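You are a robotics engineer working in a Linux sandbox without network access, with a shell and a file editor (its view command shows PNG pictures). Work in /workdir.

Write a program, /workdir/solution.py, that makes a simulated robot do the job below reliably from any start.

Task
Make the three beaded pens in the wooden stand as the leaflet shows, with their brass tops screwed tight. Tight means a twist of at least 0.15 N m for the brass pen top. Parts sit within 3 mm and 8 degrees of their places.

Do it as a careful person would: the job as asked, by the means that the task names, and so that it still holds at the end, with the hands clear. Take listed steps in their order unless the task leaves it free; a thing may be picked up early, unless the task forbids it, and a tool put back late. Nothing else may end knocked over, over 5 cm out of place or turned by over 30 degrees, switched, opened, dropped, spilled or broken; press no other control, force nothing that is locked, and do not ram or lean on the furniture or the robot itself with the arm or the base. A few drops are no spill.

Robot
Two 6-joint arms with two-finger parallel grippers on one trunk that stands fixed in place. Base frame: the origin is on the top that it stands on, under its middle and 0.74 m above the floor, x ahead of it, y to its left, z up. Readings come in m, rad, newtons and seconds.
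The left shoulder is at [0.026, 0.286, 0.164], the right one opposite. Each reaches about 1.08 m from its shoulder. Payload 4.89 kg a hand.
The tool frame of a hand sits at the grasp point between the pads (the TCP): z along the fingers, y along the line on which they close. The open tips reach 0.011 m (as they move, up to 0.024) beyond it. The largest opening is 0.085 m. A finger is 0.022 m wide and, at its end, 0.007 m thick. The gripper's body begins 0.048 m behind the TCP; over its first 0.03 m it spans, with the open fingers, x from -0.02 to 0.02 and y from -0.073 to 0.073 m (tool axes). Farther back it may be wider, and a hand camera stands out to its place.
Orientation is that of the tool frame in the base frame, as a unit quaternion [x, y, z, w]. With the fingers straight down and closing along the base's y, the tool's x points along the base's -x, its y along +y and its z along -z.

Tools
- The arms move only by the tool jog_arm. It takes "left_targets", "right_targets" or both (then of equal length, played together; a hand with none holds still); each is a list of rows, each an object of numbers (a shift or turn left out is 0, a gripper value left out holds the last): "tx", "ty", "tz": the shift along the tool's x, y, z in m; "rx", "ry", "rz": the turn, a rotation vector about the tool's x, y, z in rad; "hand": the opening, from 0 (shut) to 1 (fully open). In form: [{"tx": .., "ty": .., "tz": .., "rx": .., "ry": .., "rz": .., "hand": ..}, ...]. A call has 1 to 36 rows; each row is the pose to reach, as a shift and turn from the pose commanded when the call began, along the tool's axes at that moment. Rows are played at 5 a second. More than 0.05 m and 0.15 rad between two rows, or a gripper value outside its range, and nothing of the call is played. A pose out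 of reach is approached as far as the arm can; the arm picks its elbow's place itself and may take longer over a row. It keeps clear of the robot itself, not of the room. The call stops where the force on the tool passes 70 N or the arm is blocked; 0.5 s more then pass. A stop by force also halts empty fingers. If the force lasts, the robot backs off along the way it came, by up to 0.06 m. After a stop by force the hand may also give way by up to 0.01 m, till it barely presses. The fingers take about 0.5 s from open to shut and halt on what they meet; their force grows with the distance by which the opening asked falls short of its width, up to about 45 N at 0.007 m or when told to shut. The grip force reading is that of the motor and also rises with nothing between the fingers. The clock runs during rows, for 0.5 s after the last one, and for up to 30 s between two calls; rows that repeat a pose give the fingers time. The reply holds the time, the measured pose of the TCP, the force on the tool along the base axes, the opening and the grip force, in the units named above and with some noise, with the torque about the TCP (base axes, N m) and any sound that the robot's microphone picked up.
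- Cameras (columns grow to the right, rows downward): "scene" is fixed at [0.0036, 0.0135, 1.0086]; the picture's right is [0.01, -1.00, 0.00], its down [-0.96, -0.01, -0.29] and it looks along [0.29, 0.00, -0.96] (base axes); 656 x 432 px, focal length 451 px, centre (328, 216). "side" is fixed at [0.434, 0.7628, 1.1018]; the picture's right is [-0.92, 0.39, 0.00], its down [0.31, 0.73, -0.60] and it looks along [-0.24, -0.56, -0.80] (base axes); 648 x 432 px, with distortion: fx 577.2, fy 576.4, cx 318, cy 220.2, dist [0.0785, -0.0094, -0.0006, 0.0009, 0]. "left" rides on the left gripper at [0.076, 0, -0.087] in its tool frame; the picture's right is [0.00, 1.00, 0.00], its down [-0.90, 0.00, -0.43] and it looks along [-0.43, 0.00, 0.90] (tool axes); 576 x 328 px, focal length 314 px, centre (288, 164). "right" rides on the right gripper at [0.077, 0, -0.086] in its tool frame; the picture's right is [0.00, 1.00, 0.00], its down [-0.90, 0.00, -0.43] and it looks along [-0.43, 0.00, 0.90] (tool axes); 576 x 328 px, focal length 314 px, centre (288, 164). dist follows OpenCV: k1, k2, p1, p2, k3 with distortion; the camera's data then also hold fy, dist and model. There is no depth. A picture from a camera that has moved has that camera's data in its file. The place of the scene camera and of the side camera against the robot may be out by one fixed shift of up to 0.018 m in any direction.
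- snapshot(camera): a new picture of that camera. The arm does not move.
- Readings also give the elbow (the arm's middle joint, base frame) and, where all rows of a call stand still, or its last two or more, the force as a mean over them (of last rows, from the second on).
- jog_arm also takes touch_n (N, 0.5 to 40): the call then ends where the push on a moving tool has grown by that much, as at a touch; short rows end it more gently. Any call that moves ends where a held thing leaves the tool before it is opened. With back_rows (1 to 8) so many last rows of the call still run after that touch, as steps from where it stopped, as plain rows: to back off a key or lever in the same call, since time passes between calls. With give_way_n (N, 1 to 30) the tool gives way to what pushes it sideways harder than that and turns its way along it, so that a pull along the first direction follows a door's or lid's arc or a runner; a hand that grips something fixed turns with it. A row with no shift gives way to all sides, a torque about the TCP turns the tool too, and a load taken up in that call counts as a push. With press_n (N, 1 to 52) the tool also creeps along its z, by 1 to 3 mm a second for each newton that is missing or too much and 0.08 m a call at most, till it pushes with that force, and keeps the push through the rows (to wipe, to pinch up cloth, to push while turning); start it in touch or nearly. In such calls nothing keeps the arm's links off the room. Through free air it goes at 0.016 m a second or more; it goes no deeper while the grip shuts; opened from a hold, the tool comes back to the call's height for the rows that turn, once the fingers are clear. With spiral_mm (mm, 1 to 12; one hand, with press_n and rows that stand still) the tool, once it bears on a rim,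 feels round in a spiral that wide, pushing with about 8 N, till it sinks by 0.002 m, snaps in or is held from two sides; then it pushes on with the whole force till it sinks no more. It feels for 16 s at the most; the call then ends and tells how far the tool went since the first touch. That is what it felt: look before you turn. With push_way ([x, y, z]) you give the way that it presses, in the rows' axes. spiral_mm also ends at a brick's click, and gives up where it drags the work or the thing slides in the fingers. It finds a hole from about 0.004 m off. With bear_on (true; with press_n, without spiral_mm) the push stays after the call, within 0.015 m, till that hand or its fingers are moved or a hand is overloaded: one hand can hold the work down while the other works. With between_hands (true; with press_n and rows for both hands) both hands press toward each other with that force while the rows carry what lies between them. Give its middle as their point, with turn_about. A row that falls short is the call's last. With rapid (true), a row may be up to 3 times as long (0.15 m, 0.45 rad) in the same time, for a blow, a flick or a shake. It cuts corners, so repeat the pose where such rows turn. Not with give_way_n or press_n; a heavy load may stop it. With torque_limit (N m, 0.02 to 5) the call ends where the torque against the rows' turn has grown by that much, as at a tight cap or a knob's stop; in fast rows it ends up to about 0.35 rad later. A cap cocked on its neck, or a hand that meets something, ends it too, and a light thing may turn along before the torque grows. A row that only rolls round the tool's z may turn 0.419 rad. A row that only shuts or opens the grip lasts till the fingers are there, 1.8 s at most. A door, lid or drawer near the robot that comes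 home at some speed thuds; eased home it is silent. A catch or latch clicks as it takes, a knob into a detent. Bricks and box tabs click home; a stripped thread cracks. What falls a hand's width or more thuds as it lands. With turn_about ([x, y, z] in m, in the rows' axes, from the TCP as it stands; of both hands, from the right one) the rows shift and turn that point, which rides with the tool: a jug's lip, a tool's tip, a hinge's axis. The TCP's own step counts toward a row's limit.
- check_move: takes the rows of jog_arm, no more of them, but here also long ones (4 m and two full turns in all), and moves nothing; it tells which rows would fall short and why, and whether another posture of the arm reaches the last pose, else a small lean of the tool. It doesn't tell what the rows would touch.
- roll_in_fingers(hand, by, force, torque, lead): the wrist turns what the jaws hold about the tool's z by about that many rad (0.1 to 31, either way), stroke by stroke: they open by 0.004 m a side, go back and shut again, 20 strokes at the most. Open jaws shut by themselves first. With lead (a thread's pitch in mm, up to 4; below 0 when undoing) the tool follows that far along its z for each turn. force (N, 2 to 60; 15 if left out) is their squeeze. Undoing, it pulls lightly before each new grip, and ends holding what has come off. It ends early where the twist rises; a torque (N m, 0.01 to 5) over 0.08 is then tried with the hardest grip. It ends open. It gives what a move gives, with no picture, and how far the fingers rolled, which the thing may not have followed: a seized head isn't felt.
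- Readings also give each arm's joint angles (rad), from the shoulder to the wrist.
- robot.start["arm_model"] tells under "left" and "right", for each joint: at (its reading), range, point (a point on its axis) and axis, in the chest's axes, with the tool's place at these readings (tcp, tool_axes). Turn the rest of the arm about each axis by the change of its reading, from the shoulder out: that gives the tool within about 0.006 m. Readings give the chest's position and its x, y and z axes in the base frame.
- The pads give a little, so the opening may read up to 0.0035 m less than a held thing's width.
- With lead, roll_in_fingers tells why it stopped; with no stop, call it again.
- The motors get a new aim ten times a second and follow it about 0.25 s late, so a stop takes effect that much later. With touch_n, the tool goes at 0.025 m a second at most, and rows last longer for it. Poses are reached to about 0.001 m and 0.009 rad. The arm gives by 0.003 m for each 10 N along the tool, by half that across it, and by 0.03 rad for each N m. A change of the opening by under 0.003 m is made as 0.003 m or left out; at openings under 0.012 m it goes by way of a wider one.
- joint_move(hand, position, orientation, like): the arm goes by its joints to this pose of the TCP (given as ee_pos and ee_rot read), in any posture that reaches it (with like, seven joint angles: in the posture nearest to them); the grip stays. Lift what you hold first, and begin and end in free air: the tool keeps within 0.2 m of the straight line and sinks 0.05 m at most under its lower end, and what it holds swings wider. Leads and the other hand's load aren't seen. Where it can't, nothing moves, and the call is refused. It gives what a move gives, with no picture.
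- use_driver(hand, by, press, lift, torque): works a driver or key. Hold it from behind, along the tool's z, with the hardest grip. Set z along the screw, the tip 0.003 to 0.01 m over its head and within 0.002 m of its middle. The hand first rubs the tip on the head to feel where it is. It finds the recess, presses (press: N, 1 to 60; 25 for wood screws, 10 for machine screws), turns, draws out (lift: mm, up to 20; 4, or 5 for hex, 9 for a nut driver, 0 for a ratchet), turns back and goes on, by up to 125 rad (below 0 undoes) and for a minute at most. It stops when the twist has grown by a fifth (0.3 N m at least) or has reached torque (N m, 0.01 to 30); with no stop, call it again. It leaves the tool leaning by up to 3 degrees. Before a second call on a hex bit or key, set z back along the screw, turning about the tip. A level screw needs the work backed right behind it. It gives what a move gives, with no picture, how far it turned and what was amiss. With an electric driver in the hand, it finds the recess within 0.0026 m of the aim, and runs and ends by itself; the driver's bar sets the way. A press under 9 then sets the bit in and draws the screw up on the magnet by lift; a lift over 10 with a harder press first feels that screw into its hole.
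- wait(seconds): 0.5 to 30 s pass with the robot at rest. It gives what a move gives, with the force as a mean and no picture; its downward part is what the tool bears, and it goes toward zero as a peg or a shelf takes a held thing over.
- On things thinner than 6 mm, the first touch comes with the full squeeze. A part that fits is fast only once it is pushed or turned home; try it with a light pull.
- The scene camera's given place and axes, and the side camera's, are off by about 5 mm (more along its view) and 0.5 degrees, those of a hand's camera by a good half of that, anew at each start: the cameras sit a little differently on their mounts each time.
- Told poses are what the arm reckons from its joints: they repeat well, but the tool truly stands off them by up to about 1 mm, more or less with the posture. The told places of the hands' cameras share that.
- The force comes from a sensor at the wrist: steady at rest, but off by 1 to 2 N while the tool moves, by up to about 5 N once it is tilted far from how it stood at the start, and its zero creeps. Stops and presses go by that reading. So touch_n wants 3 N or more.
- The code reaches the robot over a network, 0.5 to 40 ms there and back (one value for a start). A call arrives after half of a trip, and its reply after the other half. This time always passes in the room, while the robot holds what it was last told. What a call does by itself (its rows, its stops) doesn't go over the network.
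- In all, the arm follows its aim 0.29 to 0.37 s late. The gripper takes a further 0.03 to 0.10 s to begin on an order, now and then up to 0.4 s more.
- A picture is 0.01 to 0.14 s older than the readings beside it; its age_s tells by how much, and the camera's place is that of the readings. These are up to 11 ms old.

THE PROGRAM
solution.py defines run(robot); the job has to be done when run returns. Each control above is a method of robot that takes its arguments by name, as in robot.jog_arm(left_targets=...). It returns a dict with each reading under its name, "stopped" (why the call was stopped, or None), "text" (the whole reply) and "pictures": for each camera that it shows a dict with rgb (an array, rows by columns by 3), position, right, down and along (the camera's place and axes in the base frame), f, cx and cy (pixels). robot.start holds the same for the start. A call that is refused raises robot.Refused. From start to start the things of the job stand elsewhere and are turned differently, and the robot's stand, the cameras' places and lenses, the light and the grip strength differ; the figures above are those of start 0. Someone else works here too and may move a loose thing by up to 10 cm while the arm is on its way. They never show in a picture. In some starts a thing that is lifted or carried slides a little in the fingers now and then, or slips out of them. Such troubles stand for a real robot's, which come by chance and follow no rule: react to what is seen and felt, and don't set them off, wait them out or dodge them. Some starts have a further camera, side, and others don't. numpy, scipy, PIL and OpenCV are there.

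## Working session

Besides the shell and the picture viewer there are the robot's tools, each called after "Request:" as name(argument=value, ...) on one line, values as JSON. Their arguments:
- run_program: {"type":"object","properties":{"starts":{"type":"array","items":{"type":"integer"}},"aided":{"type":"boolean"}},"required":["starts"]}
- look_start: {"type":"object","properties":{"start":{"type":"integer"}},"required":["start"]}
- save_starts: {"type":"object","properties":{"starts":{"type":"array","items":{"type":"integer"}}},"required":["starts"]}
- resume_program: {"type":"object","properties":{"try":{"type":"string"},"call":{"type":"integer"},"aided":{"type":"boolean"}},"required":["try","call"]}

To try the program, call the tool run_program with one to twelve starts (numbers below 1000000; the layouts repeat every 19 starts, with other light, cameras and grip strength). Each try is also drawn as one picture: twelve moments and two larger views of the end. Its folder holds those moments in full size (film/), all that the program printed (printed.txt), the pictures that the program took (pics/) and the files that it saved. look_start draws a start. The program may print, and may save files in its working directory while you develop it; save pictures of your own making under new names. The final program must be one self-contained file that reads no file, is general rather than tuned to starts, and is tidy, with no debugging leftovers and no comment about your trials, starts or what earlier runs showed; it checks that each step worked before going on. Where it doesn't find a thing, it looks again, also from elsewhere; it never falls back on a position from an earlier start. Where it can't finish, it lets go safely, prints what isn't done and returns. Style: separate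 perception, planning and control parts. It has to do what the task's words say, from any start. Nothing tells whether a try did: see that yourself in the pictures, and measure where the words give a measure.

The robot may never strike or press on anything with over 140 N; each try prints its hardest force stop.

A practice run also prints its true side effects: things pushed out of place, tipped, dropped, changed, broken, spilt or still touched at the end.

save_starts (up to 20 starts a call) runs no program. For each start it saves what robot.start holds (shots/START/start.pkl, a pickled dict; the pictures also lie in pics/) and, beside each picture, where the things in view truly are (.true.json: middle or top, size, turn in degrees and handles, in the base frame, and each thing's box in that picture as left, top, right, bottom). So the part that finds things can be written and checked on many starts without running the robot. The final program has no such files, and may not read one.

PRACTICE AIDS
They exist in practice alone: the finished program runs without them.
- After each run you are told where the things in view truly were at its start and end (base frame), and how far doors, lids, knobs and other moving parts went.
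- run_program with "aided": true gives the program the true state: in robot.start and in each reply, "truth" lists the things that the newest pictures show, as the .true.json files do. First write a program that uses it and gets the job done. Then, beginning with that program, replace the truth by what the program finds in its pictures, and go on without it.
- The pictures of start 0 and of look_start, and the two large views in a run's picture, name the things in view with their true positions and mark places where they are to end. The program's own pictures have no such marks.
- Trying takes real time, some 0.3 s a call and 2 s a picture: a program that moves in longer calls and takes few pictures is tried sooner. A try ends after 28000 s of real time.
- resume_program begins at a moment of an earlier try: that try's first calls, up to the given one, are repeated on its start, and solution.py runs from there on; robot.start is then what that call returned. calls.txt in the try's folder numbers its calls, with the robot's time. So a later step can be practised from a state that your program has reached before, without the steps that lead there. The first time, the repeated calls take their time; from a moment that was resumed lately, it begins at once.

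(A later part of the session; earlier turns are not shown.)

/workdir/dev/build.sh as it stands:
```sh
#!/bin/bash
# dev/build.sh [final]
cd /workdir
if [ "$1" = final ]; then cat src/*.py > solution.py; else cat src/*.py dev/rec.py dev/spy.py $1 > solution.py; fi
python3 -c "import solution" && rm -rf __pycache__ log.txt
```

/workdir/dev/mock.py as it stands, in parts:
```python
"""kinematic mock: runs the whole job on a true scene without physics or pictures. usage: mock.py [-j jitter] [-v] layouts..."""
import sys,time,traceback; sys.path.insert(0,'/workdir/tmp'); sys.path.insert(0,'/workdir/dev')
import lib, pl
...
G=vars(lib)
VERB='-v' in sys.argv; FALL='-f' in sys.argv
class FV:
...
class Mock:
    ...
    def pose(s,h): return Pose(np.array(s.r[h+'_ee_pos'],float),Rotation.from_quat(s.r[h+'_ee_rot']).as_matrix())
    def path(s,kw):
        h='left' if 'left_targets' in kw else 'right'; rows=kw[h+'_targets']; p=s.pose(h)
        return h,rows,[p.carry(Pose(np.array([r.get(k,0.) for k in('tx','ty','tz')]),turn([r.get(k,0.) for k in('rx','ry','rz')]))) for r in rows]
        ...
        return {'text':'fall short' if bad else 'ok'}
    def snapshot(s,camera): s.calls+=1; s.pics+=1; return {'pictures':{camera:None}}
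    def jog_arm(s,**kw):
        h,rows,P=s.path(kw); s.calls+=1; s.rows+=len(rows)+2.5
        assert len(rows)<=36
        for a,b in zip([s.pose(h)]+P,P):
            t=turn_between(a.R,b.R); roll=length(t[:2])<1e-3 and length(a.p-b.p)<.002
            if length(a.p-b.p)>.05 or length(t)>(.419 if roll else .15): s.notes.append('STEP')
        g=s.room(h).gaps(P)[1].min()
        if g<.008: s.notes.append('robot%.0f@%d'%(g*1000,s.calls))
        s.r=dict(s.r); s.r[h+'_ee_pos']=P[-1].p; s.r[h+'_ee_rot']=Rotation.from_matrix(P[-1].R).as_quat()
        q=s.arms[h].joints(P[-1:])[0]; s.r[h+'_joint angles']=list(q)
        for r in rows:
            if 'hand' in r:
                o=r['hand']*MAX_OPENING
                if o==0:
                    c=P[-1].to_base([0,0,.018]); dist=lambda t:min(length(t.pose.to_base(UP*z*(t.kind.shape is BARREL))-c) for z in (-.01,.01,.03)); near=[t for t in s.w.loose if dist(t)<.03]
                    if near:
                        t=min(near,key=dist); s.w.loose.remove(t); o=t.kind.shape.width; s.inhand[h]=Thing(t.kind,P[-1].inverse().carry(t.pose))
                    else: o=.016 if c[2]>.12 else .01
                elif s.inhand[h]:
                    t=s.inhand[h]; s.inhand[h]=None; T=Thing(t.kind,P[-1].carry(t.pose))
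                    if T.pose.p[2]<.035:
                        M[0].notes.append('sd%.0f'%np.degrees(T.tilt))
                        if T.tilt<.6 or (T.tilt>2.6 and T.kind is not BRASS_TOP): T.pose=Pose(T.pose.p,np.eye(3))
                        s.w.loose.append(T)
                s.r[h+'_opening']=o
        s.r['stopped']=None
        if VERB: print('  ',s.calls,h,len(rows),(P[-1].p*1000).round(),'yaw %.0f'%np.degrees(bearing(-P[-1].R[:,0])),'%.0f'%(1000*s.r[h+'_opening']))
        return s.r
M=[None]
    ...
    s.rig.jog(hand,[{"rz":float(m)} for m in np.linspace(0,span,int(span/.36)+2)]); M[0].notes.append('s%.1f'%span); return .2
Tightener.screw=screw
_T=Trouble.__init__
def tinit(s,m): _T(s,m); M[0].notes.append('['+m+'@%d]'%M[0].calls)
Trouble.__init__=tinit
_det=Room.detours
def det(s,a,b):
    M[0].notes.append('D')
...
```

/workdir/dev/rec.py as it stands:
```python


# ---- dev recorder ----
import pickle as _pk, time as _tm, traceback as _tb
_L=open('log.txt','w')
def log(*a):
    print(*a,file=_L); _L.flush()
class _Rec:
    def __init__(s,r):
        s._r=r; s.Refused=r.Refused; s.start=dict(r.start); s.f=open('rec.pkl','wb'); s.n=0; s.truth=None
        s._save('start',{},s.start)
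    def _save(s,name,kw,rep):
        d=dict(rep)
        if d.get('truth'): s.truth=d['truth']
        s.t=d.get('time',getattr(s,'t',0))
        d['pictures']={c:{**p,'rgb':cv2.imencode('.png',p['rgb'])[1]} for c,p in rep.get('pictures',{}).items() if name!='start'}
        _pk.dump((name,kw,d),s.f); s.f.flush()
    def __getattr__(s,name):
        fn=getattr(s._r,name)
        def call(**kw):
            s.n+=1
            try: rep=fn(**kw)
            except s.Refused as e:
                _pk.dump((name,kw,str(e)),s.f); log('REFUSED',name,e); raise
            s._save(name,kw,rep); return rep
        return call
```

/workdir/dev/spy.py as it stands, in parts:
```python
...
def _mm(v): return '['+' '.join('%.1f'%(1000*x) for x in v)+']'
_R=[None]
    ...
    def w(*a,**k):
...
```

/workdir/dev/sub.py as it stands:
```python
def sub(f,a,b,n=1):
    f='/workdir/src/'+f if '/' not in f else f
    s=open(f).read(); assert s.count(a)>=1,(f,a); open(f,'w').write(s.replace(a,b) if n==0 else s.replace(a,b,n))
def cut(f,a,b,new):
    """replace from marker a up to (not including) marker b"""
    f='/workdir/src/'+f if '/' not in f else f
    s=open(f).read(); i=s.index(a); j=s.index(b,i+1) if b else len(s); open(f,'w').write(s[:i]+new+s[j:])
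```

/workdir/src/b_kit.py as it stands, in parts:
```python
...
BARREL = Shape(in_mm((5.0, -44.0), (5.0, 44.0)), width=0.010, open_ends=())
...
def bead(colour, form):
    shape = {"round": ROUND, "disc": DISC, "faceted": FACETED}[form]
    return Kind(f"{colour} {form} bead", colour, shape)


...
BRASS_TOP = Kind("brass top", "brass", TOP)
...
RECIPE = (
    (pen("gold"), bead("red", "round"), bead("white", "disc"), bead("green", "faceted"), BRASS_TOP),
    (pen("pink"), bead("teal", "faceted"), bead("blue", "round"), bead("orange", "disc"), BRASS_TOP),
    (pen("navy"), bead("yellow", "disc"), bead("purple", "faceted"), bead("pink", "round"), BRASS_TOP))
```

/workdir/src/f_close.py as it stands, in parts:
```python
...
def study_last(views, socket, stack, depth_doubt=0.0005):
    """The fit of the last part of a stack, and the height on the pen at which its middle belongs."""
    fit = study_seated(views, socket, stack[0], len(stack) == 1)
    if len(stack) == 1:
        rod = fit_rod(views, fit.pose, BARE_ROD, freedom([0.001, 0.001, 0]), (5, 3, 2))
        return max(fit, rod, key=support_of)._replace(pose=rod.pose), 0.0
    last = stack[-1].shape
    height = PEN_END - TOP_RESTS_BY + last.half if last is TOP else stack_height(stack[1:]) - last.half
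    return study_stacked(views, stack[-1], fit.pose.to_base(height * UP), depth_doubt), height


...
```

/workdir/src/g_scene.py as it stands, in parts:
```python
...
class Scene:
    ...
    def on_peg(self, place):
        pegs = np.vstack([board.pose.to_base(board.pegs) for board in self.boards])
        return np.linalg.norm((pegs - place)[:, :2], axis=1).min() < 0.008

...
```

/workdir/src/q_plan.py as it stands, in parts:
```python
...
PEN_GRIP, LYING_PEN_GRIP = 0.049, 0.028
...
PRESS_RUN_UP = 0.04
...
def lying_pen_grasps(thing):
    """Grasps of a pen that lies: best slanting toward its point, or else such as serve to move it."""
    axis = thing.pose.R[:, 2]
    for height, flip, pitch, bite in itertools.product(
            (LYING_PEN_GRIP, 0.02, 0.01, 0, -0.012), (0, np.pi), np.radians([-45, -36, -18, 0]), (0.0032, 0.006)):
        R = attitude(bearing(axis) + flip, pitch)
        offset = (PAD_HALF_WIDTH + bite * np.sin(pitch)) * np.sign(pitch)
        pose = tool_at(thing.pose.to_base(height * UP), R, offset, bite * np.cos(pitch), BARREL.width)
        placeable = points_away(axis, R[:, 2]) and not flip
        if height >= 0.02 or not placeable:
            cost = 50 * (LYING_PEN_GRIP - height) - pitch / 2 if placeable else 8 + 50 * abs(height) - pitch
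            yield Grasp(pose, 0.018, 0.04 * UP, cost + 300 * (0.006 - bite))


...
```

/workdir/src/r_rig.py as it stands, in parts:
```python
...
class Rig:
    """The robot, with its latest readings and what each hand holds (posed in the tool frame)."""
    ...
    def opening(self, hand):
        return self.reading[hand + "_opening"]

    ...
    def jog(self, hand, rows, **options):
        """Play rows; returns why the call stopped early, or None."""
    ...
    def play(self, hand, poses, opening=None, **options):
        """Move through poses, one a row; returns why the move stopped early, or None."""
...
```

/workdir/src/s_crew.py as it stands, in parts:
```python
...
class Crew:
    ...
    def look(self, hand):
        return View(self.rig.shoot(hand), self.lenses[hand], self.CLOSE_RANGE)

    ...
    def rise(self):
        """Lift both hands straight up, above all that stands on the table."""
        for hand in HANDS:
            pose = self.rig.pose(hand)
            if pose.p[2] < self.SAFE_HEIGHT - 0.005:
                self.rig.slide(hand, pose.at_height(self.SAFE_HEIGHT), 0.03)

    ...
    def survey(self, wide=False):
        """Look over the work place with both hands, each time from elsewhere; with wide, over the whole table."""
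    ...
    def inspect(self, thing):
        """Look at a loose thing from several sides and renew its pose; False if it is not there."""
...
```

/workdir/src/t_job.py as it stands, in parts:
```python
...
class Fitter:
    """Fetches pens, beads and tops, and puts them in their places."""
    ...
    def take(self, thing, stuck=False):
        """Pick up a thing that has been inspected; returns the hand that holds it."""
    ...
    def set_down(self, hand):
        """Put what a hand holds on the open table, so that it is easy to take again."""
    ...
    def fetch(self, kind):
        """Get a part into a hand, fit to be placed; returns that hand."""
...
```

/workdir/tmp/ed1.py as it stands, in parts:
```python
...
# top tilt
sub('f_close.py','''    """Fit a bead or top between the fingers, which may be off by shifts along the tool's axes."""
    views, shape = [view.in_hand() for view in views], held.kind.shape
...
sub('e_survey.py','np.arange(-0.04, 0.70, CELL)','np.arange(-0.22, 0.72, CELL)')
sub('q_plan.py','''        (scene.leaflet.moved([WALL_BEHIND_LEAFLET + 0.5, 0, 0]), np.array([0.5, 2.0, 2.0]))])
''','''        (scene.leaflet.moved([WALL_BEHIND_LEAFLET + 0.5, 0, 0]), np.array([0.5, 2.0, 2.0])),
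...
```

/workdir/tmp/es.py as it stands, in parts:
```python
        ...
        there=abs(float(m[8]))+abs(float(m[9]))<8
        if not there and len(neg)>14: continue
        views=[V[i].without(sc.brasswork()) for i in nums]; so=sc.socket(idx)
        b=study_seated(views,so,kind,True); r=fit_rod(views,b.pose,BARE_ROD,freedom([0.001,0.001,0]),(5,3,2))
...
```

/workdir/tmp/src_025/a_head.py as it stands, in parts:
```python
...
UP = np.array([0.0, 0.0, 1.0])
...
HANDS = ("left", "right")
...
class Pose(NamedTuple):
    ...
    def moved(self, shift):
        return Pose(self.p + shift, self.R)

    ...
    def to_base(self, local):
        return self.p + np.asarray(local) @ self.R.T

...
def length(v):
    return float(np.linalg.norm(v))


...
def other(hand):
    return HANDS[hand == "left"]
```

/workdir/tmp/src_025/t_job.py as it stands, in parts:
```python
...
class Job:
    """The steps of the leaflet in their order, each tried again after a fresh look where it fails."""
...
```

```bash
cd /workdir; export OMP_NUM_THREADS=1; sed -i 's/views=\[V\[i\].without(sc.brasswork()) for i in nums\]/views=[V[i] for i in nums]/; s/if not there and len(neg)>14: continue/if not there and len(neg)>40: continue/' tmp/es.py; sed -i "s/print('neg',.*/print('neg',sorted([x[1:6] for x in neg],key=lambda x:-x[3])[:8])/" tmp/es.py; (python3 tmp/es.py 025_start0 025_start13 025_start8 025_start12 025_start10 025_start15 025_start20 025_start22 025_start24 > tmp/o1.txt & python3 tmp/es.py 025_start35 024_start2 024_start3 024_start4 024_start7 024_start9 024_start14 024_start17 024_start18 > tmp/o2.txt; wait); cat tmp/o1.txt tmp/o2.txt
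```

```text
pos 47
 low barrel [('pink', 1, 0.96, 9, 0.5, 24, 'start0#225'), ('navy', 1, 0.88, 9, 0.76, 37, 'start0#333'), ('navy', 1, 0.83, 10, 0.28, 14, 'start13#255'), ('gold', 1, 0.78, 12, 0.85, 22, 'start15#53'), ('gold', 1, 0.8, 13, 0.59, 14, 'start24#51'), ('gold', 1, 0.85, 14, 0.83, 22, 'start20#51')]
 low rod [('navy', 1, 0.83, 10, 0.28, 14, 'start13#255'), ('navy', 1, 0.87, 14, 0.3, 7, 'start24#106'), ('pink', 2, 0.88, 28, 0.45, 18, 'start15#159'), ('pink', 1, 0.96, 9, 0.5, 24, 'start0#225'), ('gold', 2, 0.9, 29, 0.52, 21, 'start8#128'), ('pink', 2, 0.86, 27, 0.53, 21, 'start8#161')]
neg [(3, 0.0, 0, 0.04, 3), (4, 0.0, 0, 0.04, 3), (2, 0.71, 23, 0.03, 1), (3, 0.0, 0, 0.03, 2), (4, 0.0, 0, 0.03, 2), (3, 0.03, 2, 0.03, 2), (2, 0.0, 0, 0.03, 1), (2, 0.59, 19, 0.03, 2)]
pos 55
 low barrel [('pink', 1, 0.58, 9, 0.68, 16, 'start2#78'), ('gold', 1, 0.77, 12, 0.62, 16, 'start35#52'), ('pink', 1, 0.76, 12, 0.48, 11, 'start35#80'), ('navy', 1, 0.74, 12, 0.69, 17, 'start4#146'), ('navy', 1, 0.83, 13, 0.66, 16, 'start9#147'), ('navy', 1, 0.82, 13, 0.57, 15, 'start18#104')]
 low rod [('gold', 1, 1.0, 16, 0.43, 11, 'start18#52'), ('navy', 1, 0.95, 15, 0.45, 12, 'start3#102'), ('pink', 2, 0.81, 26, 0.45, 12, 'start14#150'), ('navy', 1, 0.97, 15, 0.46, 12, 'start14#102'), ('pink', 1, 0.76, 12, 0.48, 11, 'start35#80'), ('navy', 1, 0.86, 14, 0.48, 12, 'start2#216')]
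neg [(3, 0.0, 0, 0.03, 2), (2, 0.0, 0, 0.02, 1), (4, 0.0, 0, 0.02, 2)]
```

```bash
cd /workdir; cat > tmp/ed4.py <<'EOF'
import sys; sys.path.insert(0,'/workdir/dev')
from sub import *
sub('f_close.py','''        return max(fit, rod, key=support_of)._replace(pose=rod.pose), 0.0
''','''        clearer = max(fit, rod, key=support_of) if rod.support > 0.15 else rod  # An empty socket looks like a barrel.
        return clearer._replace(pose=rod.pose), 0.0
''')
sub('q_plan.py','(LYING_PEN_GRIP, 0.02, 0.01, 0, -0.012)','(LYING_PEN_GRIP, 0.02, 0.01, 0, -0.012, -0.026)')
sub('/workdir/dev/mock.py','''    def snapshot(s,camera)''','''    def wait(s,seconds):
        s.calls+=1; s.r=dict(s.r,stopped=None)
        for h in HANDS:
            t=s.inhand[h]; s.r[h+'_contact_force']=[0,0,-1.0*bool(t and t.kind.name in STUCK and s.r[other(h)+'_opening']>.002)]
        return s.r
    def snapshot(s,camera)''')
sub('/workdir/dev/mock.py','''VERB='-v' in sys.argv;''','''STUCK=[k.name for p in RECIPE for k in p[1:]] if '-s' in sys.argv else []
VERB='-v' in sys.argv;''')
sub('/workdir/dev/mock.py','''if o==0:
''','''if o==0 and P[-1].p[2]<.09 and abs(P[-1].R[2,2])<.9 and not any(length(t.pose.p-P[-1].to_base([0,0,.018]))<.02 or t.kind.shape is BARREL for t in s.w.loose) and len(s.w.loose)>0: pass
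                elif o==0:
''')
sub('/workdir/dev/mock.py','''                        if T.tilt<.6 or''','''                        if T.kind.name in STUCK: M[0].notes.pop()
                        if T.tilt<.6 or''')
sub('/workdir/dev/mock.py','''Tightener.screw=screw''','''Tightener.screw=screw
_fa=Rig.feel_along
def fa(s,hand,start,way,st,*a):
    if s.opening(hand)==0: st=[(PRESS_RUN_UP,.005)]; M[0].notes.append('P')
    return _fa(s,hand,start,way,st,*a)
Rig.feel_along=fa''')
EOF
python3 tmp/ed4.py
cat > dev/e14.py <<'EOF'

def run(robot):
    _R[0]=r=_Rec(robot)
    try:
        job=Job(r); job.crew.rise(); job.crew.survey()
        for kind in (bead('red','round'),bead('blue','round'),bead('white','disc')):
            try:
                hand=job.fitter.fetch(kind); job.fitter.set_down(hand)
            except Trouble as e: log('GAVE UP',e); break
    except Exception: log(_tb.format_exc()); print(_tb.format_exc()[-300:])
    log('END calls %d t %.0f'%(r.n,r.t))
EOF
export OMP_NUM_THREADS=1; (timeout 500 python3 dev/mock.py -s 6 > tmp/o1.txt 2>&1 & timeout 500 python3 dev/mock.py 11 > tmp/o2.txt 2>&1; wait); cat tmp/o1.txt tmp/o2.txt
```

```text
6 calls 673 pics 134 t 886 no 4 cpu 87 P P D+ P P s5.5 s5.5 s5.8
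11 calls 577 pics 126 t 747 no 10 cpu 60 D+ s5.8 s4.5 s5.8
```

```bash
cd /workdir; dev/build.sh dev/e14.py
```

```text
(no output)
```

Request:
run_program(starts=[6,11], aided=true)

```text
start 6: the program ran to its end; ended at 128 s after 59 calls; force stops 0; side effects: pn board a is still touched; picture: runs/026_start6/film.png
truly, at the start (base frame, m): wooden pen stand middle [0.337, -0.026, 0.02], turned 55.0 degrees; red round bead middle [0.344, 0.288, 0.021], turned 154.0 degrees; white disc bead middle [0.404, 0.172, 0.018], turned -89.0 degrees; green faceted bead middle [0.457, 0.091, 0.007], turned -135.0 degrees; gold beadable pen middle [0.39, -0.35, 0.075], turned -90.0 degrees; teal faceted bead middle [0.256, 0.179, 0.007], turned -133.0 degrees; blue round bead middle [0.212, 0.255, 0.008], turned 124.0 degrees; orange disc bead middle [0.402, 0.232, 0.018], turned -89.0 degrees; pink beadable pen middle [0.39, -0.23, 0.075], turned -90.0 degrees; yellow disc bead middle [0.292, 0.23, 0.018], turned -89.0 degrees; purple faceted bead middle [0.313, 0.362, 0.007], turned 117.0 degrees; pink round bead middle [0.363, 0.197, 0.016], turned -79.0 degrees; blue beadable pen middle [0.39, -0.29, 0.075], turned -90.0 degrees; brass pen top middle [0.371, -0.164, 0.008], turned -145.0 degrees; brass pen top middle [0.358, -0.326, 0.016], turned -74.0 degrees; brass pen top middle [0.326, -0.283, 0.016], turned 152.0 degrees
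truly, at the end (base frame, m): wooden pen stand middle [0.337, -0.026, 0.02], turned 55.0 degrees; red round bead middle [0.344, 0.289, 0.024], turned 154.0 degrees; white disc bead middle [0.417, 0.18, 0.018], turned -89.0 degrees; green faceted bead middle [0.457, 0.091, 0.007], turned -135.0 degrees; gold beadable pen middle [0.39, -0.35, 0.075], turned -90.0 degrees; teal faceted bead middle [0.256, 0.179, 0.007], turned -133.0 degrees; blue round bead middle [0.212, 0.255, 0.008], turned 124.0 degrees; orange disc bead middle [0.44, 0.236, 0.01], turned -70.0 degrees; pink beadable pen middle [0.39, -0.23, 0.075], turned -90.0 degrees; yellow disc bead middle [0.3, 0.225, 0.018], turned -103.0 degrees; purple faceted bead middle [0.313, 0.362, 0.007], turned 117.0 degrees; pink round bead middle [0.313, 0.208, 0.016], turned -78.0 degrees; blue beadable pen middle [0.39, -0.29, 0.075], turned -90.0 degrees; brass pen top middle [0.371, -0.164, 0.008], turned -145.0 degrees; brass pen top middle [0.358, -0.326, 0.016], turned -74.0 degrees; brass pen top middle [0.326, -0.283, 0.016], turned 152.0 degrees

start 11: the program ran to its end; ended at 178 s after 90 calls; force stops 0; side effects: none; picture: runs/026_start11/film.png
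truly, at the start (base frame, m): wooden pen stand middle [0.342, -0.093, 0.02], turned 90.0 degrees; red round bead middle [0.343, 0.19, 0.016], turned 87.0 degrees; white disc bead middle [0.405, 0.12, 0.018], turned -90.0 degrees; green faceted bead middle [0.273, 0.308, 0.007], turned 168.0 degrees; gold beadable pen middle [0.39, -0.4, 0.075], turned -90.0 degrees; teal faceted bead middle [0.493, 0.274, 0.007], turned 53.0 degrees; blue round bead middle [0.298, 0.239, 0.021], turned -128.0 degrees; orange disc bead middle [0.405, 0.18, 0.018], turned -90.0 degrees; pink beadable pen middle [0.39, -0.28, 0.075], turned -90.0 degrees; yellow disc bead middle [0.295, 0.18, 0.018], turned -90.0 degrees; purple faceted bead middle [0.275, 0.055, 0.007], turned 108.0 degrees; pink round bead middle [0.353, 0.147, 0.016], turned -96.0 degrees; blue beadable pen middle [0.39, -0.34, 0.075], turned -90.0 degrees; brass pen top middle [0.232, -0.375, 0.008], turned 85.0 degrees; brass pen top middle [0.307, -0.284, 0.022], turned 65.0 degrees; brass pen top middle [0.335, -0.34, 0.016], turned 13.0 degrees
truly, at the end (base frame, m): wooden pen stand middle [0.342, -0.093, 0.02], turned 90.0 degrees; red round bead middle [0.38, 0.38, 0.008], turned 55.0 degrees; white disc bead middle [0.371, 0.099, 0.018], turned -117.0 degrees; green faceted bead middle [0.273, 0.308, 0.007], turned 168.0 degrees; gold beadable pen middle [0.39, -0.4, 0.075], turned -90.0 degrees; teal faceted bead middle [0.493, 0.274, 0.007], turned 53.0 degrees; blue round bead middle [0.288, 0.235, 0.017], turned 86.0 degrees; orange disc bead middle [0.387, 0.157, 0.018], turned -139.0 degrees; pink beadable pen middle [0.39, -0.28, 0.075], turned -90.0 degrees; yellow disc bead middle [0.281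, 0.187, 0.018], turned -74.0 degrees; purple faceted bead middle [0.275, 0.055, 0.007], turned 108.0 degrees; pink round bead middle [0.331, 0.138, 0.016], turned -113.0 degrees; blue beadable pen middle [0.39, -0.34, 0.075], turned -90.0 degrees; brass pen top middle [0.232, -0.375, 0.008], turned 85.0 degrees; brass pen top middle [0.307, -0.284, 0.022], turned 65.0 degrees; brass pen top middle [0.335, -0.34, 0.016], turned 13.0 degrees
```

```bash
cd /workdir; dev/L 026_start6 200 | grep -v take_in; echo; dev/L 026_start11 200 | grep -v take_in
```

```text
  #25 t29 fit_stand [336.0 -26.3 0.0] tilt 0.0 sup 0.75 hits 218 d[0.0 -2.3 0.0]
  #25 t29 reaches red round bead 942 left cost 0.5
  #33 t69 study_part red round bead n2 [343.8 288.7 22.0] tilt 5.2 sup 0.89 hits 102 ERR[-0.2 0.7 1.0] ttilt 5
  #33 t69 reaches red round bead 886 left cost 0.4
  #36 t74 shift_of [0.2 -0.4 0.0] ERR[-0.0 0.4 0.3] ttilt 5
  #38 t78 feel_along left went 34.1 of 34.0 z 39.1 off [-0.5 -0.0] F [0.1, 0.2, 0.3] 
  #40 t82 burden left -0.50 [-0.1, 0.2, 0.5]
  #42 t83 as_gripped [0.5 0.1 18.1] size_err[1.4 -0.0 -1.8] ERR[0.0 0.3 0.3] ttilt 5
  #43 t86 feel_along left went 12.5 of 13.0 z 51.9 off [0.2 -0.3] F [-0.6, 0.2, -1.2] 
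  #45 t90 burden left 1.20 [-0.9, 0.6, -1.2]
  #47 t94 unpeg STUCK
  #48 t96 reaches red round bead 503 left cost 0.4
  #55 t121 feel_along right went 40.5 of 48.0 z 33.1 off [0.2 0.1] F [-0.7, 0.9, 1.7] stopped in row 18 
  #56 t123 bear_down right F [-2.4, -1.1, 14.0] z 33.0 None
  #59 t128 shift_of None
  #59 t128 take TROUBLE the red round bead is no longer where it was
GAVE UP the red round bead is no longer where it was
END calls 59 t 128

  #25 t30 fit_stand [342.3 -92.6 0.0] tilt 0.0 sup 0.77 hits 227 d[2.3 -0.6 0.0]
  #25 t30 reaches red round bead 552 left cost 0.5
  #31 t66 study_part red round bead n2 [343.0 190.2 16.1] tilt 0.8 sup 0.91 hits 101 ERR[0.0 0.2 0.1] ttilt 0
  #31 t66 study_part yellow disc bead n2 [295.0 180.3 18.0] tilt 0.3 sup 0.88 hits 113 ERR[0.0 0.3 -0.0] ttilt 0
  #31 t66 study_part pink round bead n2 [353.1 147.2 16.1] tilt 2.2 sup 0.74 hits 96 ERR[0.1 0.2 0.1] ttilt 0
  #31 t66 reaches red round bead 491 left cost 0.7
  #34 t72 shift_of [-0.3 -0.0 0.0] ERR[-0.3 0.1 0.0] ttilt 0
  #36 t76 feel_along left went 33.7 of 34.0 z 34.2 off [0.2 0.7] F [0.0, -0.2, 0.0] 
  #38 t77 as_gripped [-0.0 0.1 18.2] size_err[0.5 -0.0 -0.6] ERR[0.1 -0.4 0.0] ttilt 0
  #39 t79 take left opening 17.3
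  #42 t85 feel_along left went 29.9 of 32.0 z 26.4 off [0.2 -0.1] F [0.2, 0.1, 0.3] stopped in row 16 
  #44 t88 set_down 
  #44 t88 reaches blue round bead 906 left cost 0.5
  #51 t97 study_part blue round bead n2 [297.6 238.9 25.8] tilt 5.9 sup 0.86 hits 102 ERR[-0.4 -0.1 0.8] ttilt 5
  #51 t97 reaches blue round bead 825 left cost 0.4
  #54 t102 shift_of [0.2 0.1 0.0] ERR[-0.2 0.0 0.8] ttilt 5
  #56 t106 feel_along left went 33.6 of 34.0 z 44.0 off [0.1 -0.7] F [0.1, 0.0, -0.4] 
  #58 t110 burden left -0.00 [0.2, 0.0, 0.0]
  #60 t111 as_gripped [0.0 0.0 18.2] size_err[0.0 0.0 0.0] ERR[0.1 -0.5 -3.2] ttilt 4
  #61 t114 feel_along left went 12.5 of 13.0 z 56.4 off [0.2 0.3] F [0.2, 0.2, -1.1] 
  #63 t118 burden left 1.40 [-0.2, 0.2, -1.4]
  #65 t122 unpeg STUCK
  #66 t124 reaches blue round bead 372 left cost 0.3
  #73 t145 feel_along right went 39.8 of 48.0 z 33.8 off [-0.3 0.5] F [0.0, 1.9, -0.1] stopped in row 17 
  #74 t146 bear_down right F [-2.5, 1.0, 14.7] z 33.6 None
  #77 t150 shift_of [-5.1 3.8 0.0] ERR[-0.3 -0.2 0.8] ttilt 53
  #79 t154 feel_along left went 33.5 of 34.0 z 44.0 off [0.6 0.5] F [0.0, -0.2, 0.1] 
  #81 t158 burden left -0.20 [-0.1, 0.0, 0.2]
  #83 t159 as_gripped [-1.2 -0.0 16.8] size_err[0.0 0.0 0.0] ERR[-1.0 0.7 0.8] ttilt 60
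  #84 t164 feel_along left went 29.0 of 30.0 z 71.4 off [-0.8 0.4] F [2.4, 1.0, -9.1] 
  #86 t168 burden left 8.80 [2.4, 1.2, -8.8]
  #88 t174 unpeg STUCK
  #90 t178 take TROUBLE the blue round bead does not come off its peg
GAVE UP the blue round bead does not come off its peg
END calls 90 t 178
```

```bash
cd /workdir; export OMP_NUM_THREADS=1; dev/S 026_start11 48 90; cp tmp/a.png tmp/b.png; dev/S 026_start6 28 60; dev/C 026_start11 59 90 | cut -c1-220
```

```text
[48, 51, 54, 60, 77, 83]
[30, 33, 36, 42, 59]
#59 jog_arm {'left_targets': '1 rows last {}'}
   t 111.2 [0.2963, 0.24, 0.0439] F [-0.2, -0.1, 0.0] T [0.01, 0.0, 0.0] o 0.0168
#60 snapshot {'camera': 'left'}
#61 jog_arm {'left_targets': "9 rows last {'tx': 0.0013, 'ty': -0.0003, 'tz': -0.0129}", 'touch_n': 35.0}
   t 113.8 [0.2963, 0.2397, 0.0564] F [0.2, 0.2, -1.1] T [-0.06, 0.05, -0.05] o 0.0168
#62 wait {'seconds': 0.5}
#63 wait {'seconds': 3.0}
#64 jog_arm {'left_targets': "10 rows last {'tx': -0.0012, 'ty': -0.0001, 'tz': 0.0122}"}
   t 121.0 [0.2967, 0.2401, 0.0442] F [0.2, 0.6, -0.6] T [0.08, -0.02, 0.0] o 0.0173
#65 jog_arm {'left_targets': "1 rows last {'hand': 0.3048}"}
   t 122.1 [0.2967, 0.2402, 0.0442] F [0.0, 0.1, -0.2] T [0.0, 0.0, 0.0] o 0.026
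#66 jog_arm {'left_targets': "7 rows last {'tx': -0.0001, 'ty': 0.0004, 'tz': -0.0397}"}
   t 124.1 [0.2925, 0.241, 0.0842] F [-0.1, 0.0, -0.4] T [0.0, -0.01, -0.01] o 0.026
#67 check_move {'left_targets': "36 rows last {'tx': -0.024, 'ty': -0.1856, 'tz': -0.2745, 'rx': -0.1456, 'rz': 2.5905}"}
    every row is in reach
#68 jog_arm {'left_targets': "23 rows last {'tx': -0.024, 'ty': -0.1856, 'tz': -0.2745, 'rx': -0.1456, 'rz': 2.5905}"}
   t 133.2 [0.3408, 0.4194, 0.3599] F [0.1, -0.1, 0.0] T [0.01, 0.02, 0.01] o 0.026
#69 jog_arm {'left_targets': "1 rows last {'hand': 0.4689}"}
   t 134.3 [0.3408, 0.4194, 0.3598] F [0.2, -0.1, -0.1] T [0.02, 0.03, 0.0] o 0.04
#70 check_move {'right_targets': "36 rows last {'tx': 0.019, 'ty': 0.5758, 'tz': 0.3316, 'rx': -0.6368, 'ry': -0.4964, 'rz': -1.747}"}
    every row is in reach
#71 jog_arm {'right_targets': "23 rows last {'tx': 0.0192, 'ty': 0.5756, 'tz': 0.2866, 'rx': -0.6368, 'ry': -0.4964, 'rz': -1.747}"}
   t 139.6 [0.3211, 0.1547, 0.0736] F [0.0, 1.3, -0.9] T [-0.04, -0.03, 0.03] o 0.0404
#72 jog_arm {'right_targets': '1 rows last {}'}
   t 140.6 [0.3212, 0.1547, 0.0736] F [0.0, 1.4, -0.7] T [-0.07, -0.03, 0.03] o 0.0
#73 jog_arm {'right_targets': "22 rows last {'tx': 0.0308, 'ty': 0.0007, 'tz': 0.0368}", 'touch_n': 5.0}
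   t 144.6 [0.3198, 0.155, 0.0338] F [0.0, 1.9, -0.1] T [-0.06, -0.03, 0.03] o 0.0
    stopped in row 17 (right hand): the force on the tool changed by as much as was asked; the commanded pose now lies on the row's line, as far along as the tool got
#74 jog_arm {'right_targets': '6 rows last {}', 'press_n': 15.0, 'push_way': [0.6460856448973549, -0.0020244939765302616, 0.7632622359855803], 'bear_on': True}
   t 146.4 [0.3197, 0.1548, 0.0336] F [-2.5, 1.0, 14.7] T [-0.16, 0.08, 0.11] o 0.0
#75 check_move {'left_targets': "27 rows last {'tx': 0.0437, 'ty': -0.1799, 'tz': 0.3181, 'rx': 0.0115, 'ry': -0.1067, 'rz': 0.2867}"}
    every row is in reach
#76 jog_arm {'left_targets': "12 rows last {'tx': 0.048, 'ty': -0.1788, 'tz': 0.2767, 'rx': 0.0115, 'ry': -0.1067, 'rz': 0.2867}"}
   t 149.5 [0.2921, 0.2408, 0.0837] F [0.0, 0.0, 0.1] T [0.0, 0.0, 0.0] o 0.04
#77 snapshot {'camera': 'left'}
#78 jog_arm {'left_targets': "2 rows last {'tx': 0.0059, 'ty': 0.0019, 'tz': 0.0057}"}
   t 150.6 [0.2882, 0.2435, 0.0771] F [0.0, -0.2, 0.1] T [0.02, 0.01, 0.01] o 0.0252
#79 jog_arm {'left_targets': "12 rows last {'tx': 0.0009, 'ty': 0.0004, 'tz': 0.0336}", 'touch_n': 5.0}
   t 153.7 [0.2905, 0.2439, 0.044] F [0.0, -0.2, 0.1] T [0.01, 0.01, 0.01] o 0.0252
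#80 wait {'seconds': 0.5}
#81 wait {'seconds': 3.0}
#82 jog_arm {'left_targets': '1 rows last {}'}
   t 159.3 [0.2901, 0.2443, 0.0424] F [-1.9, 3.6, -0.3] T [0.22, 0.0, 0.03] o 0.018
#83 snapshot {'camera': 'left'}
#84 jog_arm {'left_targets': "18 rows last {'tx': -0.0031, 'ty': 0.0004, 'tz': -0.0298}", 'touch_n': 35.0}
   t 163.6 [0.291, 0.2445, 0.0714] F [2.4, 1.0, -9.1] T [-0.03, 0.1, 0.07] o 0.0184
#85 wait {'seconds': 0.5}
#86 wait {'seconds': 3.0}
#87 jog_arm {'left_targets': "18 rows last {'tx': 0.0039, 'ty': -0.0006, 'tz': 0.0288, 'rx': -0.0116, 'ry': 0.0037, 'rz': 0.0006}"}
   t 172.4 [0.2892, 0.2433, 0.0466] F [-2.5, 0.6, 5.7] T [0.04, 0.02, 0.02] o 0.0184
#88 jog_arm {'left_targets': "1 rows last {'hand': 0.3048}"}
   t 173.9 [0.2891, 0.2433, 0.0468] F [-0.2, -0.8, 0.8] T [0.04, -0.01, 0.01] o 0.0256
#89 jog_arm {'left_targets': "6 rows last {'tx': -0.0002, 'ty': 0.0015, 'tz': -0.0355}"}
   t 175.7 [0.2866, 0.2459, 0.0802] F [-0.1, -0.1, -0.4] T [0.01, -0.02, 0.01] o 0.0256
#90 jog_arm {'right_targets': "8 rows last {'tx': -0.0391, 'ty': -0.0002, 'tz': -0.0455}"}
   t 178.0 [0.3207, 0.1547, 0.0873] F [-0.1, 2.0, -1.9] T [-0.04, 0.0, 0.03] o 0.0
```

View /workdir/tmp/b.png

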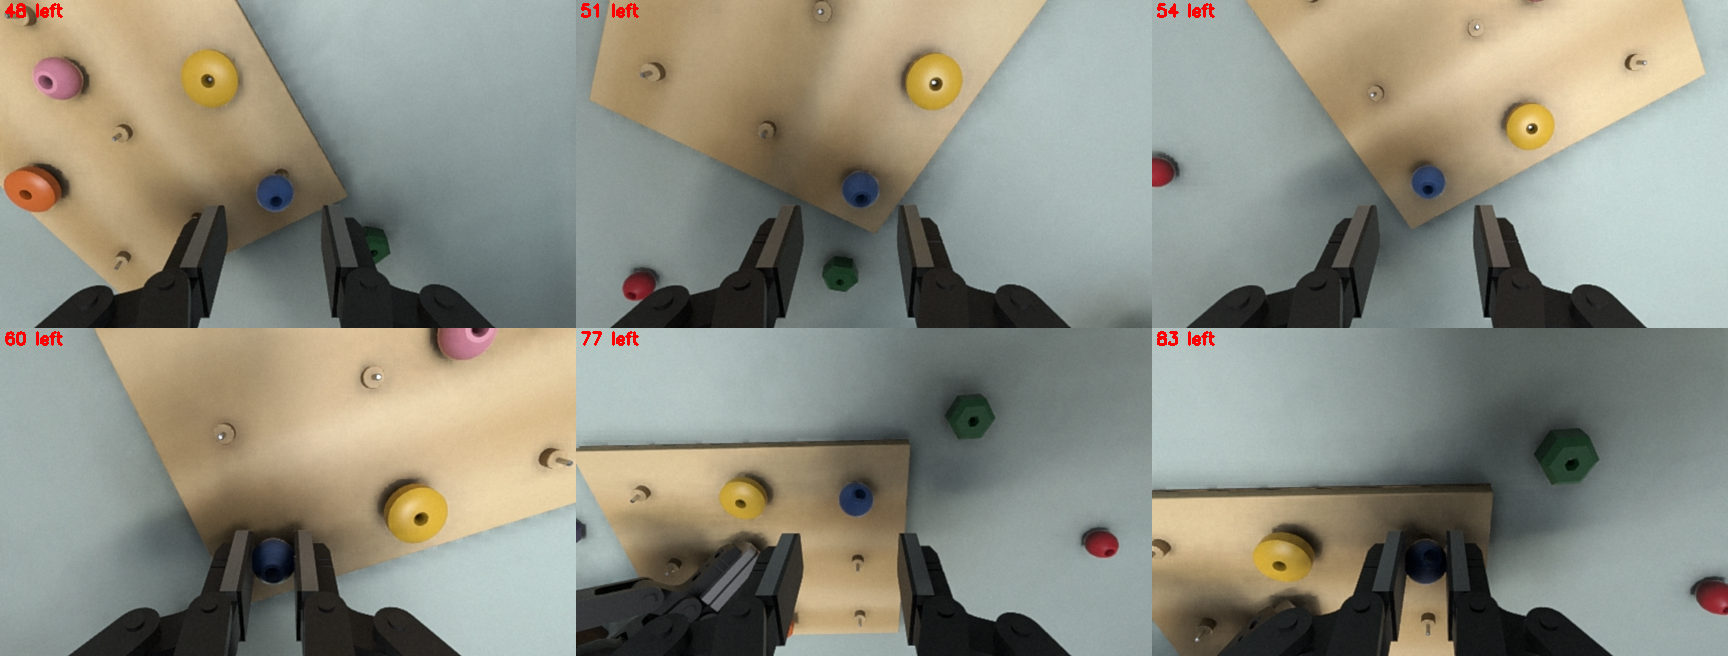

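View /workdir/tmp/a.png

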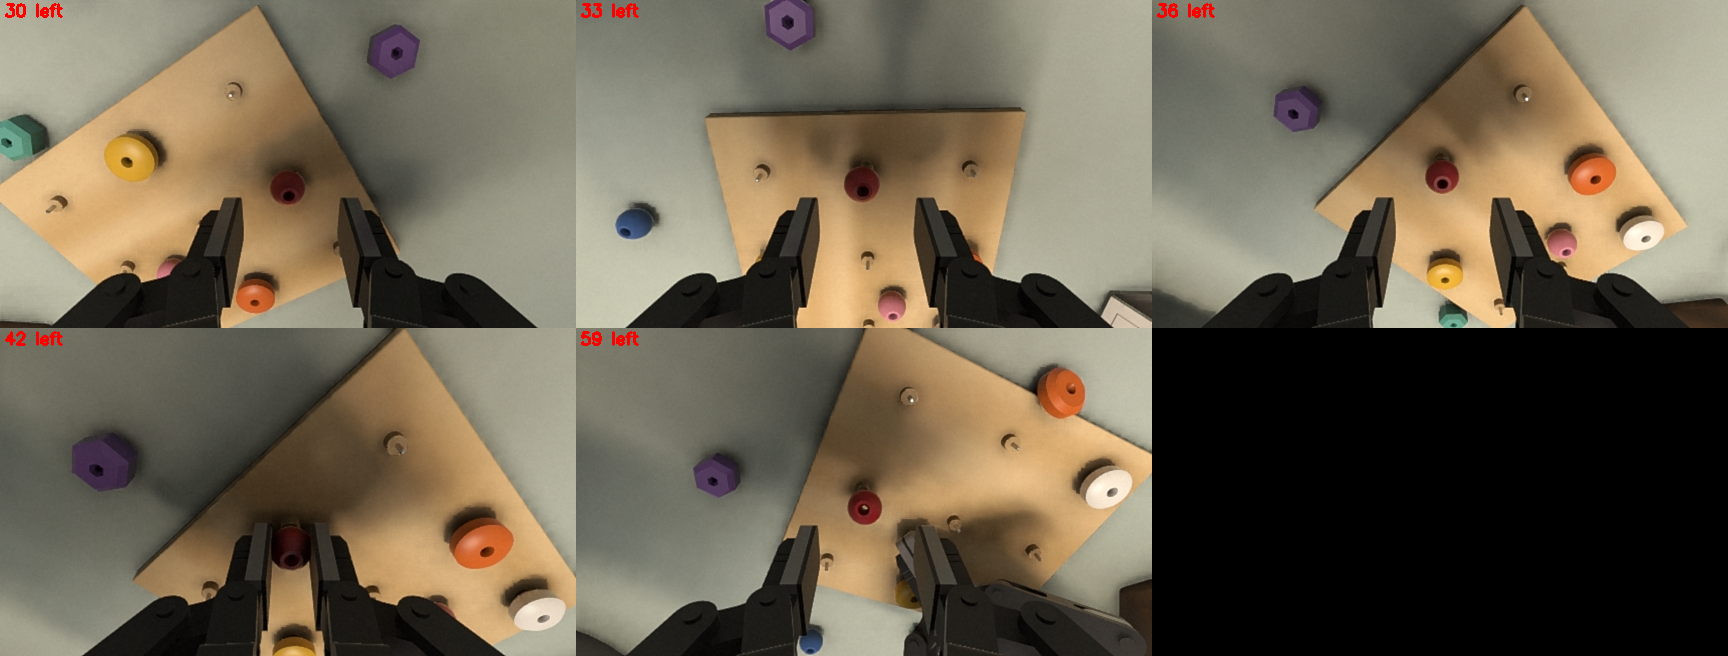

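```bash
cd /workdir; cat > dev/e15.py <<'EOF'

def _bear(s,hand,force):
    s.play(hand,[s.pose(hand).moved(-k*.001*UP) for k in (1,2,3,4,5,5,5)])
    log('preload',s.reading[hand+'_contact_force'],s.pose(hand).p)
Rig.bear_down=_bear
def _unpeg(s,hand,idle,rise):
    rig=s.rig; low=rig.pose(hand); up=[float(x) for x in UP@low.R]
    for k in range(22):
        st=rig.jog(hand,[dict(tx=up[0]*.0015,ty=up[1]*.0015,tz=up[2]*.0015)]*3)
        F=rig.reading[hand+'_contact_force']
        log('pull',k,_mm(rig.pose(hand).p-low.p),F,'mate',rig.reading[other(hand)+'_contact_force'],'%.1f'%(1000*rig.pose(other(hand)).p[2]),'op %.1f'%(1000*rig.opening(hand)),st)
        if st or F[2]<-45 or (k>7 and F[2]>-.8): break
    s.crew.look(hand)
    return True
Fitter.unpeg=_unpeg
def run(robot):
    _R[0]=r=_Rec(robot)
    try:
        job=Job(r); c=job.crew; c.rise(); c.survey()
        for kind in (bead('red','round'),bead('blue','round'),BRASS_TOP):
            for t in [t for t in c.scene.loose if t.kind==kind and c.scene.on_peg(t.pose.p)]:
                try:
                    if not c.inspect(t): continue
                    pegs=np.vstack([b.pose.to_base(b.pegs) for b in c.scene.boards]); log('OFF',kind.name,1000*np.linalg.norm((pegs-t.pose.p)[:,:2],axis=1).min())
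                    hand=job.fitter.take(t,True); job.fitter.set_down(hand)
                except Trouble as e: log('GAVE UP',e); break
    except Exception: log(_tb.format_exc()); print(_tb.format_exc()[-300:])
    log('END calls %d t %.0f'%(r.n,r.t))
EOF
dev/build.sh dev/e15.py
```

```text
(no output)
```

Request:
run_program(starts=[6,11], aided=true)

```text
start 6: the program ran to its end; ended at 114 s after 55 calls; force stops 1, the hardest at 97 N; side effects: pn board a is still touched; picture: runs/027_start6/film.png
truly, at the start (base frame, m): wooden pen stand middle [0.337, -0.026, 0.02], turned 55.0 degrees; red round bead middle [0.344, 0.288, 0.021], turned 154.0 degrees; white disc bead middle [0.404, 0.172, 0.018], turned -89.0 degrees; green faceted bead middle [0.457, 0.091, 0.007], turned -135.0 degrees; gold beadable pen middle [0.39, -0.35, 0.075], turned -90.0 degrees; teal faceted bead middle [0.256, 0.179, 0.007], turned -133.0 degrees; blue round bead middle [0.212, 0.255, 0.008], turned 124.0 degrees; orange disc bead middle [0.402, 0.232, 0.018], turned -89.0 degrees; pink beadable pen middle [0.39, -0.23, 0.075], turned -90.0 degrees; yellow disc bead middle [0.292, 0.23, 0.018], turned -89.0 degrees; purple faceted bead middle [0.313, 0.362, 0.007], turned 117.0 degrees; pink round bead middle [0.363, 0.197, 0.016], turned -79.0 degrees; blue beadable pen middle [0.39, -0.29, 0.075], turned -90.0 degrees; brass pen top middle [0.371, -0.164, 0.008], turned -145.0 degrees; brass pen top middle [0.358, -0.326, 0.016], turned -74.0 degrees; brass pen top middle [0.326, -0.283, 0.016], turned 152.0 degrees
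truly, at the end (base frame, m): wooden pen stand middle [0.337, -0.026, 0.02], turned 55.0 degrees; red round bead middle [0.34, 0.293, 0.023], turned 156.0 degrees; white disc bead middle [0.413, 0.185, 0.018], turned -79.0 degrees; green faceted bead middle [0.457, 0.091, 0.007], turned -135.0 degrees; gold beadable pen middle [0.39, -0.35, 0.075], turned -90.0 degrees; teal faceted bead middle [0.256, 0.179, 0.007], turned -133.0 degrees; blue round bead middle [0.212, 0.255, 0.008], turned 124.0 degrees; orange disc bead middle [0.405, 0.244, 0.018], turned -73.0 degrees; pink beadable pen middle [0.39, -0.23, 0.075], turned -90.0 degrees; yellow disc bead middle [0.296, 0.23, 0.018], turned -84.0 degrees; purple faceted bead middle [0.313, 0.362, 0.007], turned 117.0 degrees; pink round bead middle [0.364, 0.215, 0.016], turned -67.0 degrees; blue beadable pen middle [0.39, -0.29, 0.075], turned -90.0 degrees; brass pen top middle [0.371, -0.164, 0.008], turned -145.0 degrees; brass pen top middle [0.358, -0.326, 0.016], turned -74.0 degrees; brass pen top middle [0.326, -0.283, 0.016], turned 152.0 degrees

start 11: the program ran to its end; ended at 200 s after 100 calls; force stops 0; side effects: none; picture: runs/027_start11/film.png
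truly, at the start (base frame, m): wooden pen stand middle [0.342, -0.093, 0.02], turned 90.0 degrees; red round bead middle [0.343, 0.19, 0.016], turned 87.0 degrees; white disc bead middle [0.405, 0.12, 0.018], turned -90.0 degrees; green faceted bead middle [0.273, 0.308, 0.007], turned 168.0 degrees; gold beadable pen middle [0.39, -0.4, 0.075], turned -90.0 degrees; teal faceted bead middle [0.493, 0.274, 0.007], turned 53.0 degrees; blue round bead middle [0.298, 0.239, 0.021], turned -128.0 degrees; orange disc bead middle [0.405, 0.18, 0.018], turned -90.0 degrees; pink beadable pen middle [0.39, -0.28, 0.075], turned -90.0 degrees; yellow disc bead middle [0.295, 0.18, 0.018], turned -90.0 degrees; purple faceted bead middle [0.275, 0.055, 0.007], turned 108.0 degrees; pink round bead middle [0.353, 0.147, 0.016], turned -96.0 degrees; blue beadable pen middle [0.39, -0.34, 0.075], turned -90.0 degrees; brass pen top middle [0.232, -0.375, 0.008], turned 85.0 degrees; brass pen top middle [0.307, -0.284, 0.022], turned 65.0 degrees; brass pen top middle [0.335, -0.34, 0.016], turned 13.0 degrees
truly, at the end (base frame, m): wooden pen stand middle [0.342, -0.093, 0.02], turned 90.0 degrees; red round bead middle [0.342, 0.192, 0.016], turned 89.0 degrees; white disc bead middle [0.405, 0.123, 0.018], turned -89.0 degrees; green faceted bead middle [0.273, 0.308, 0.007], turned 168.0 degrees; gold beadable pen middle [0.389, -0.397, 0.075], turned -88.0 degrees; teal faceted bead middle [0.493, 0.274, 0.007], turned 53.0 degrees; blue round bead middle [0.298, 0.24, 0.021], turned -128.0 degrees; orange disc bead middle [0.404, 0.183, 0.018], turned -89.0 degrees; pink beadable pen middle [0.387, -0.277, 0.075], turned -105.0 degrees; yellow disc bead middle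 [0.294, 0.182, 0.018], turned -89.0 degrees; purple faceted bead middle [0.275, 0.055, 0.007], turned 108.0 degrees; pink round bead middle [0.352, 0.15, 0.016], turned -95.0 degrees; blue beadable pen middle [0.388, -0.337, 0.075], turned -94.0 degrees; brass pen top middle [0.232, -0.375, 0.008], turned 85.0 degrees; brass pen top middle [0.22, -0.181, 0.008], turned 112.0 degrees; brass pen top middle [0.334, -0.341, 0.016], turned 13.0 degrees
```

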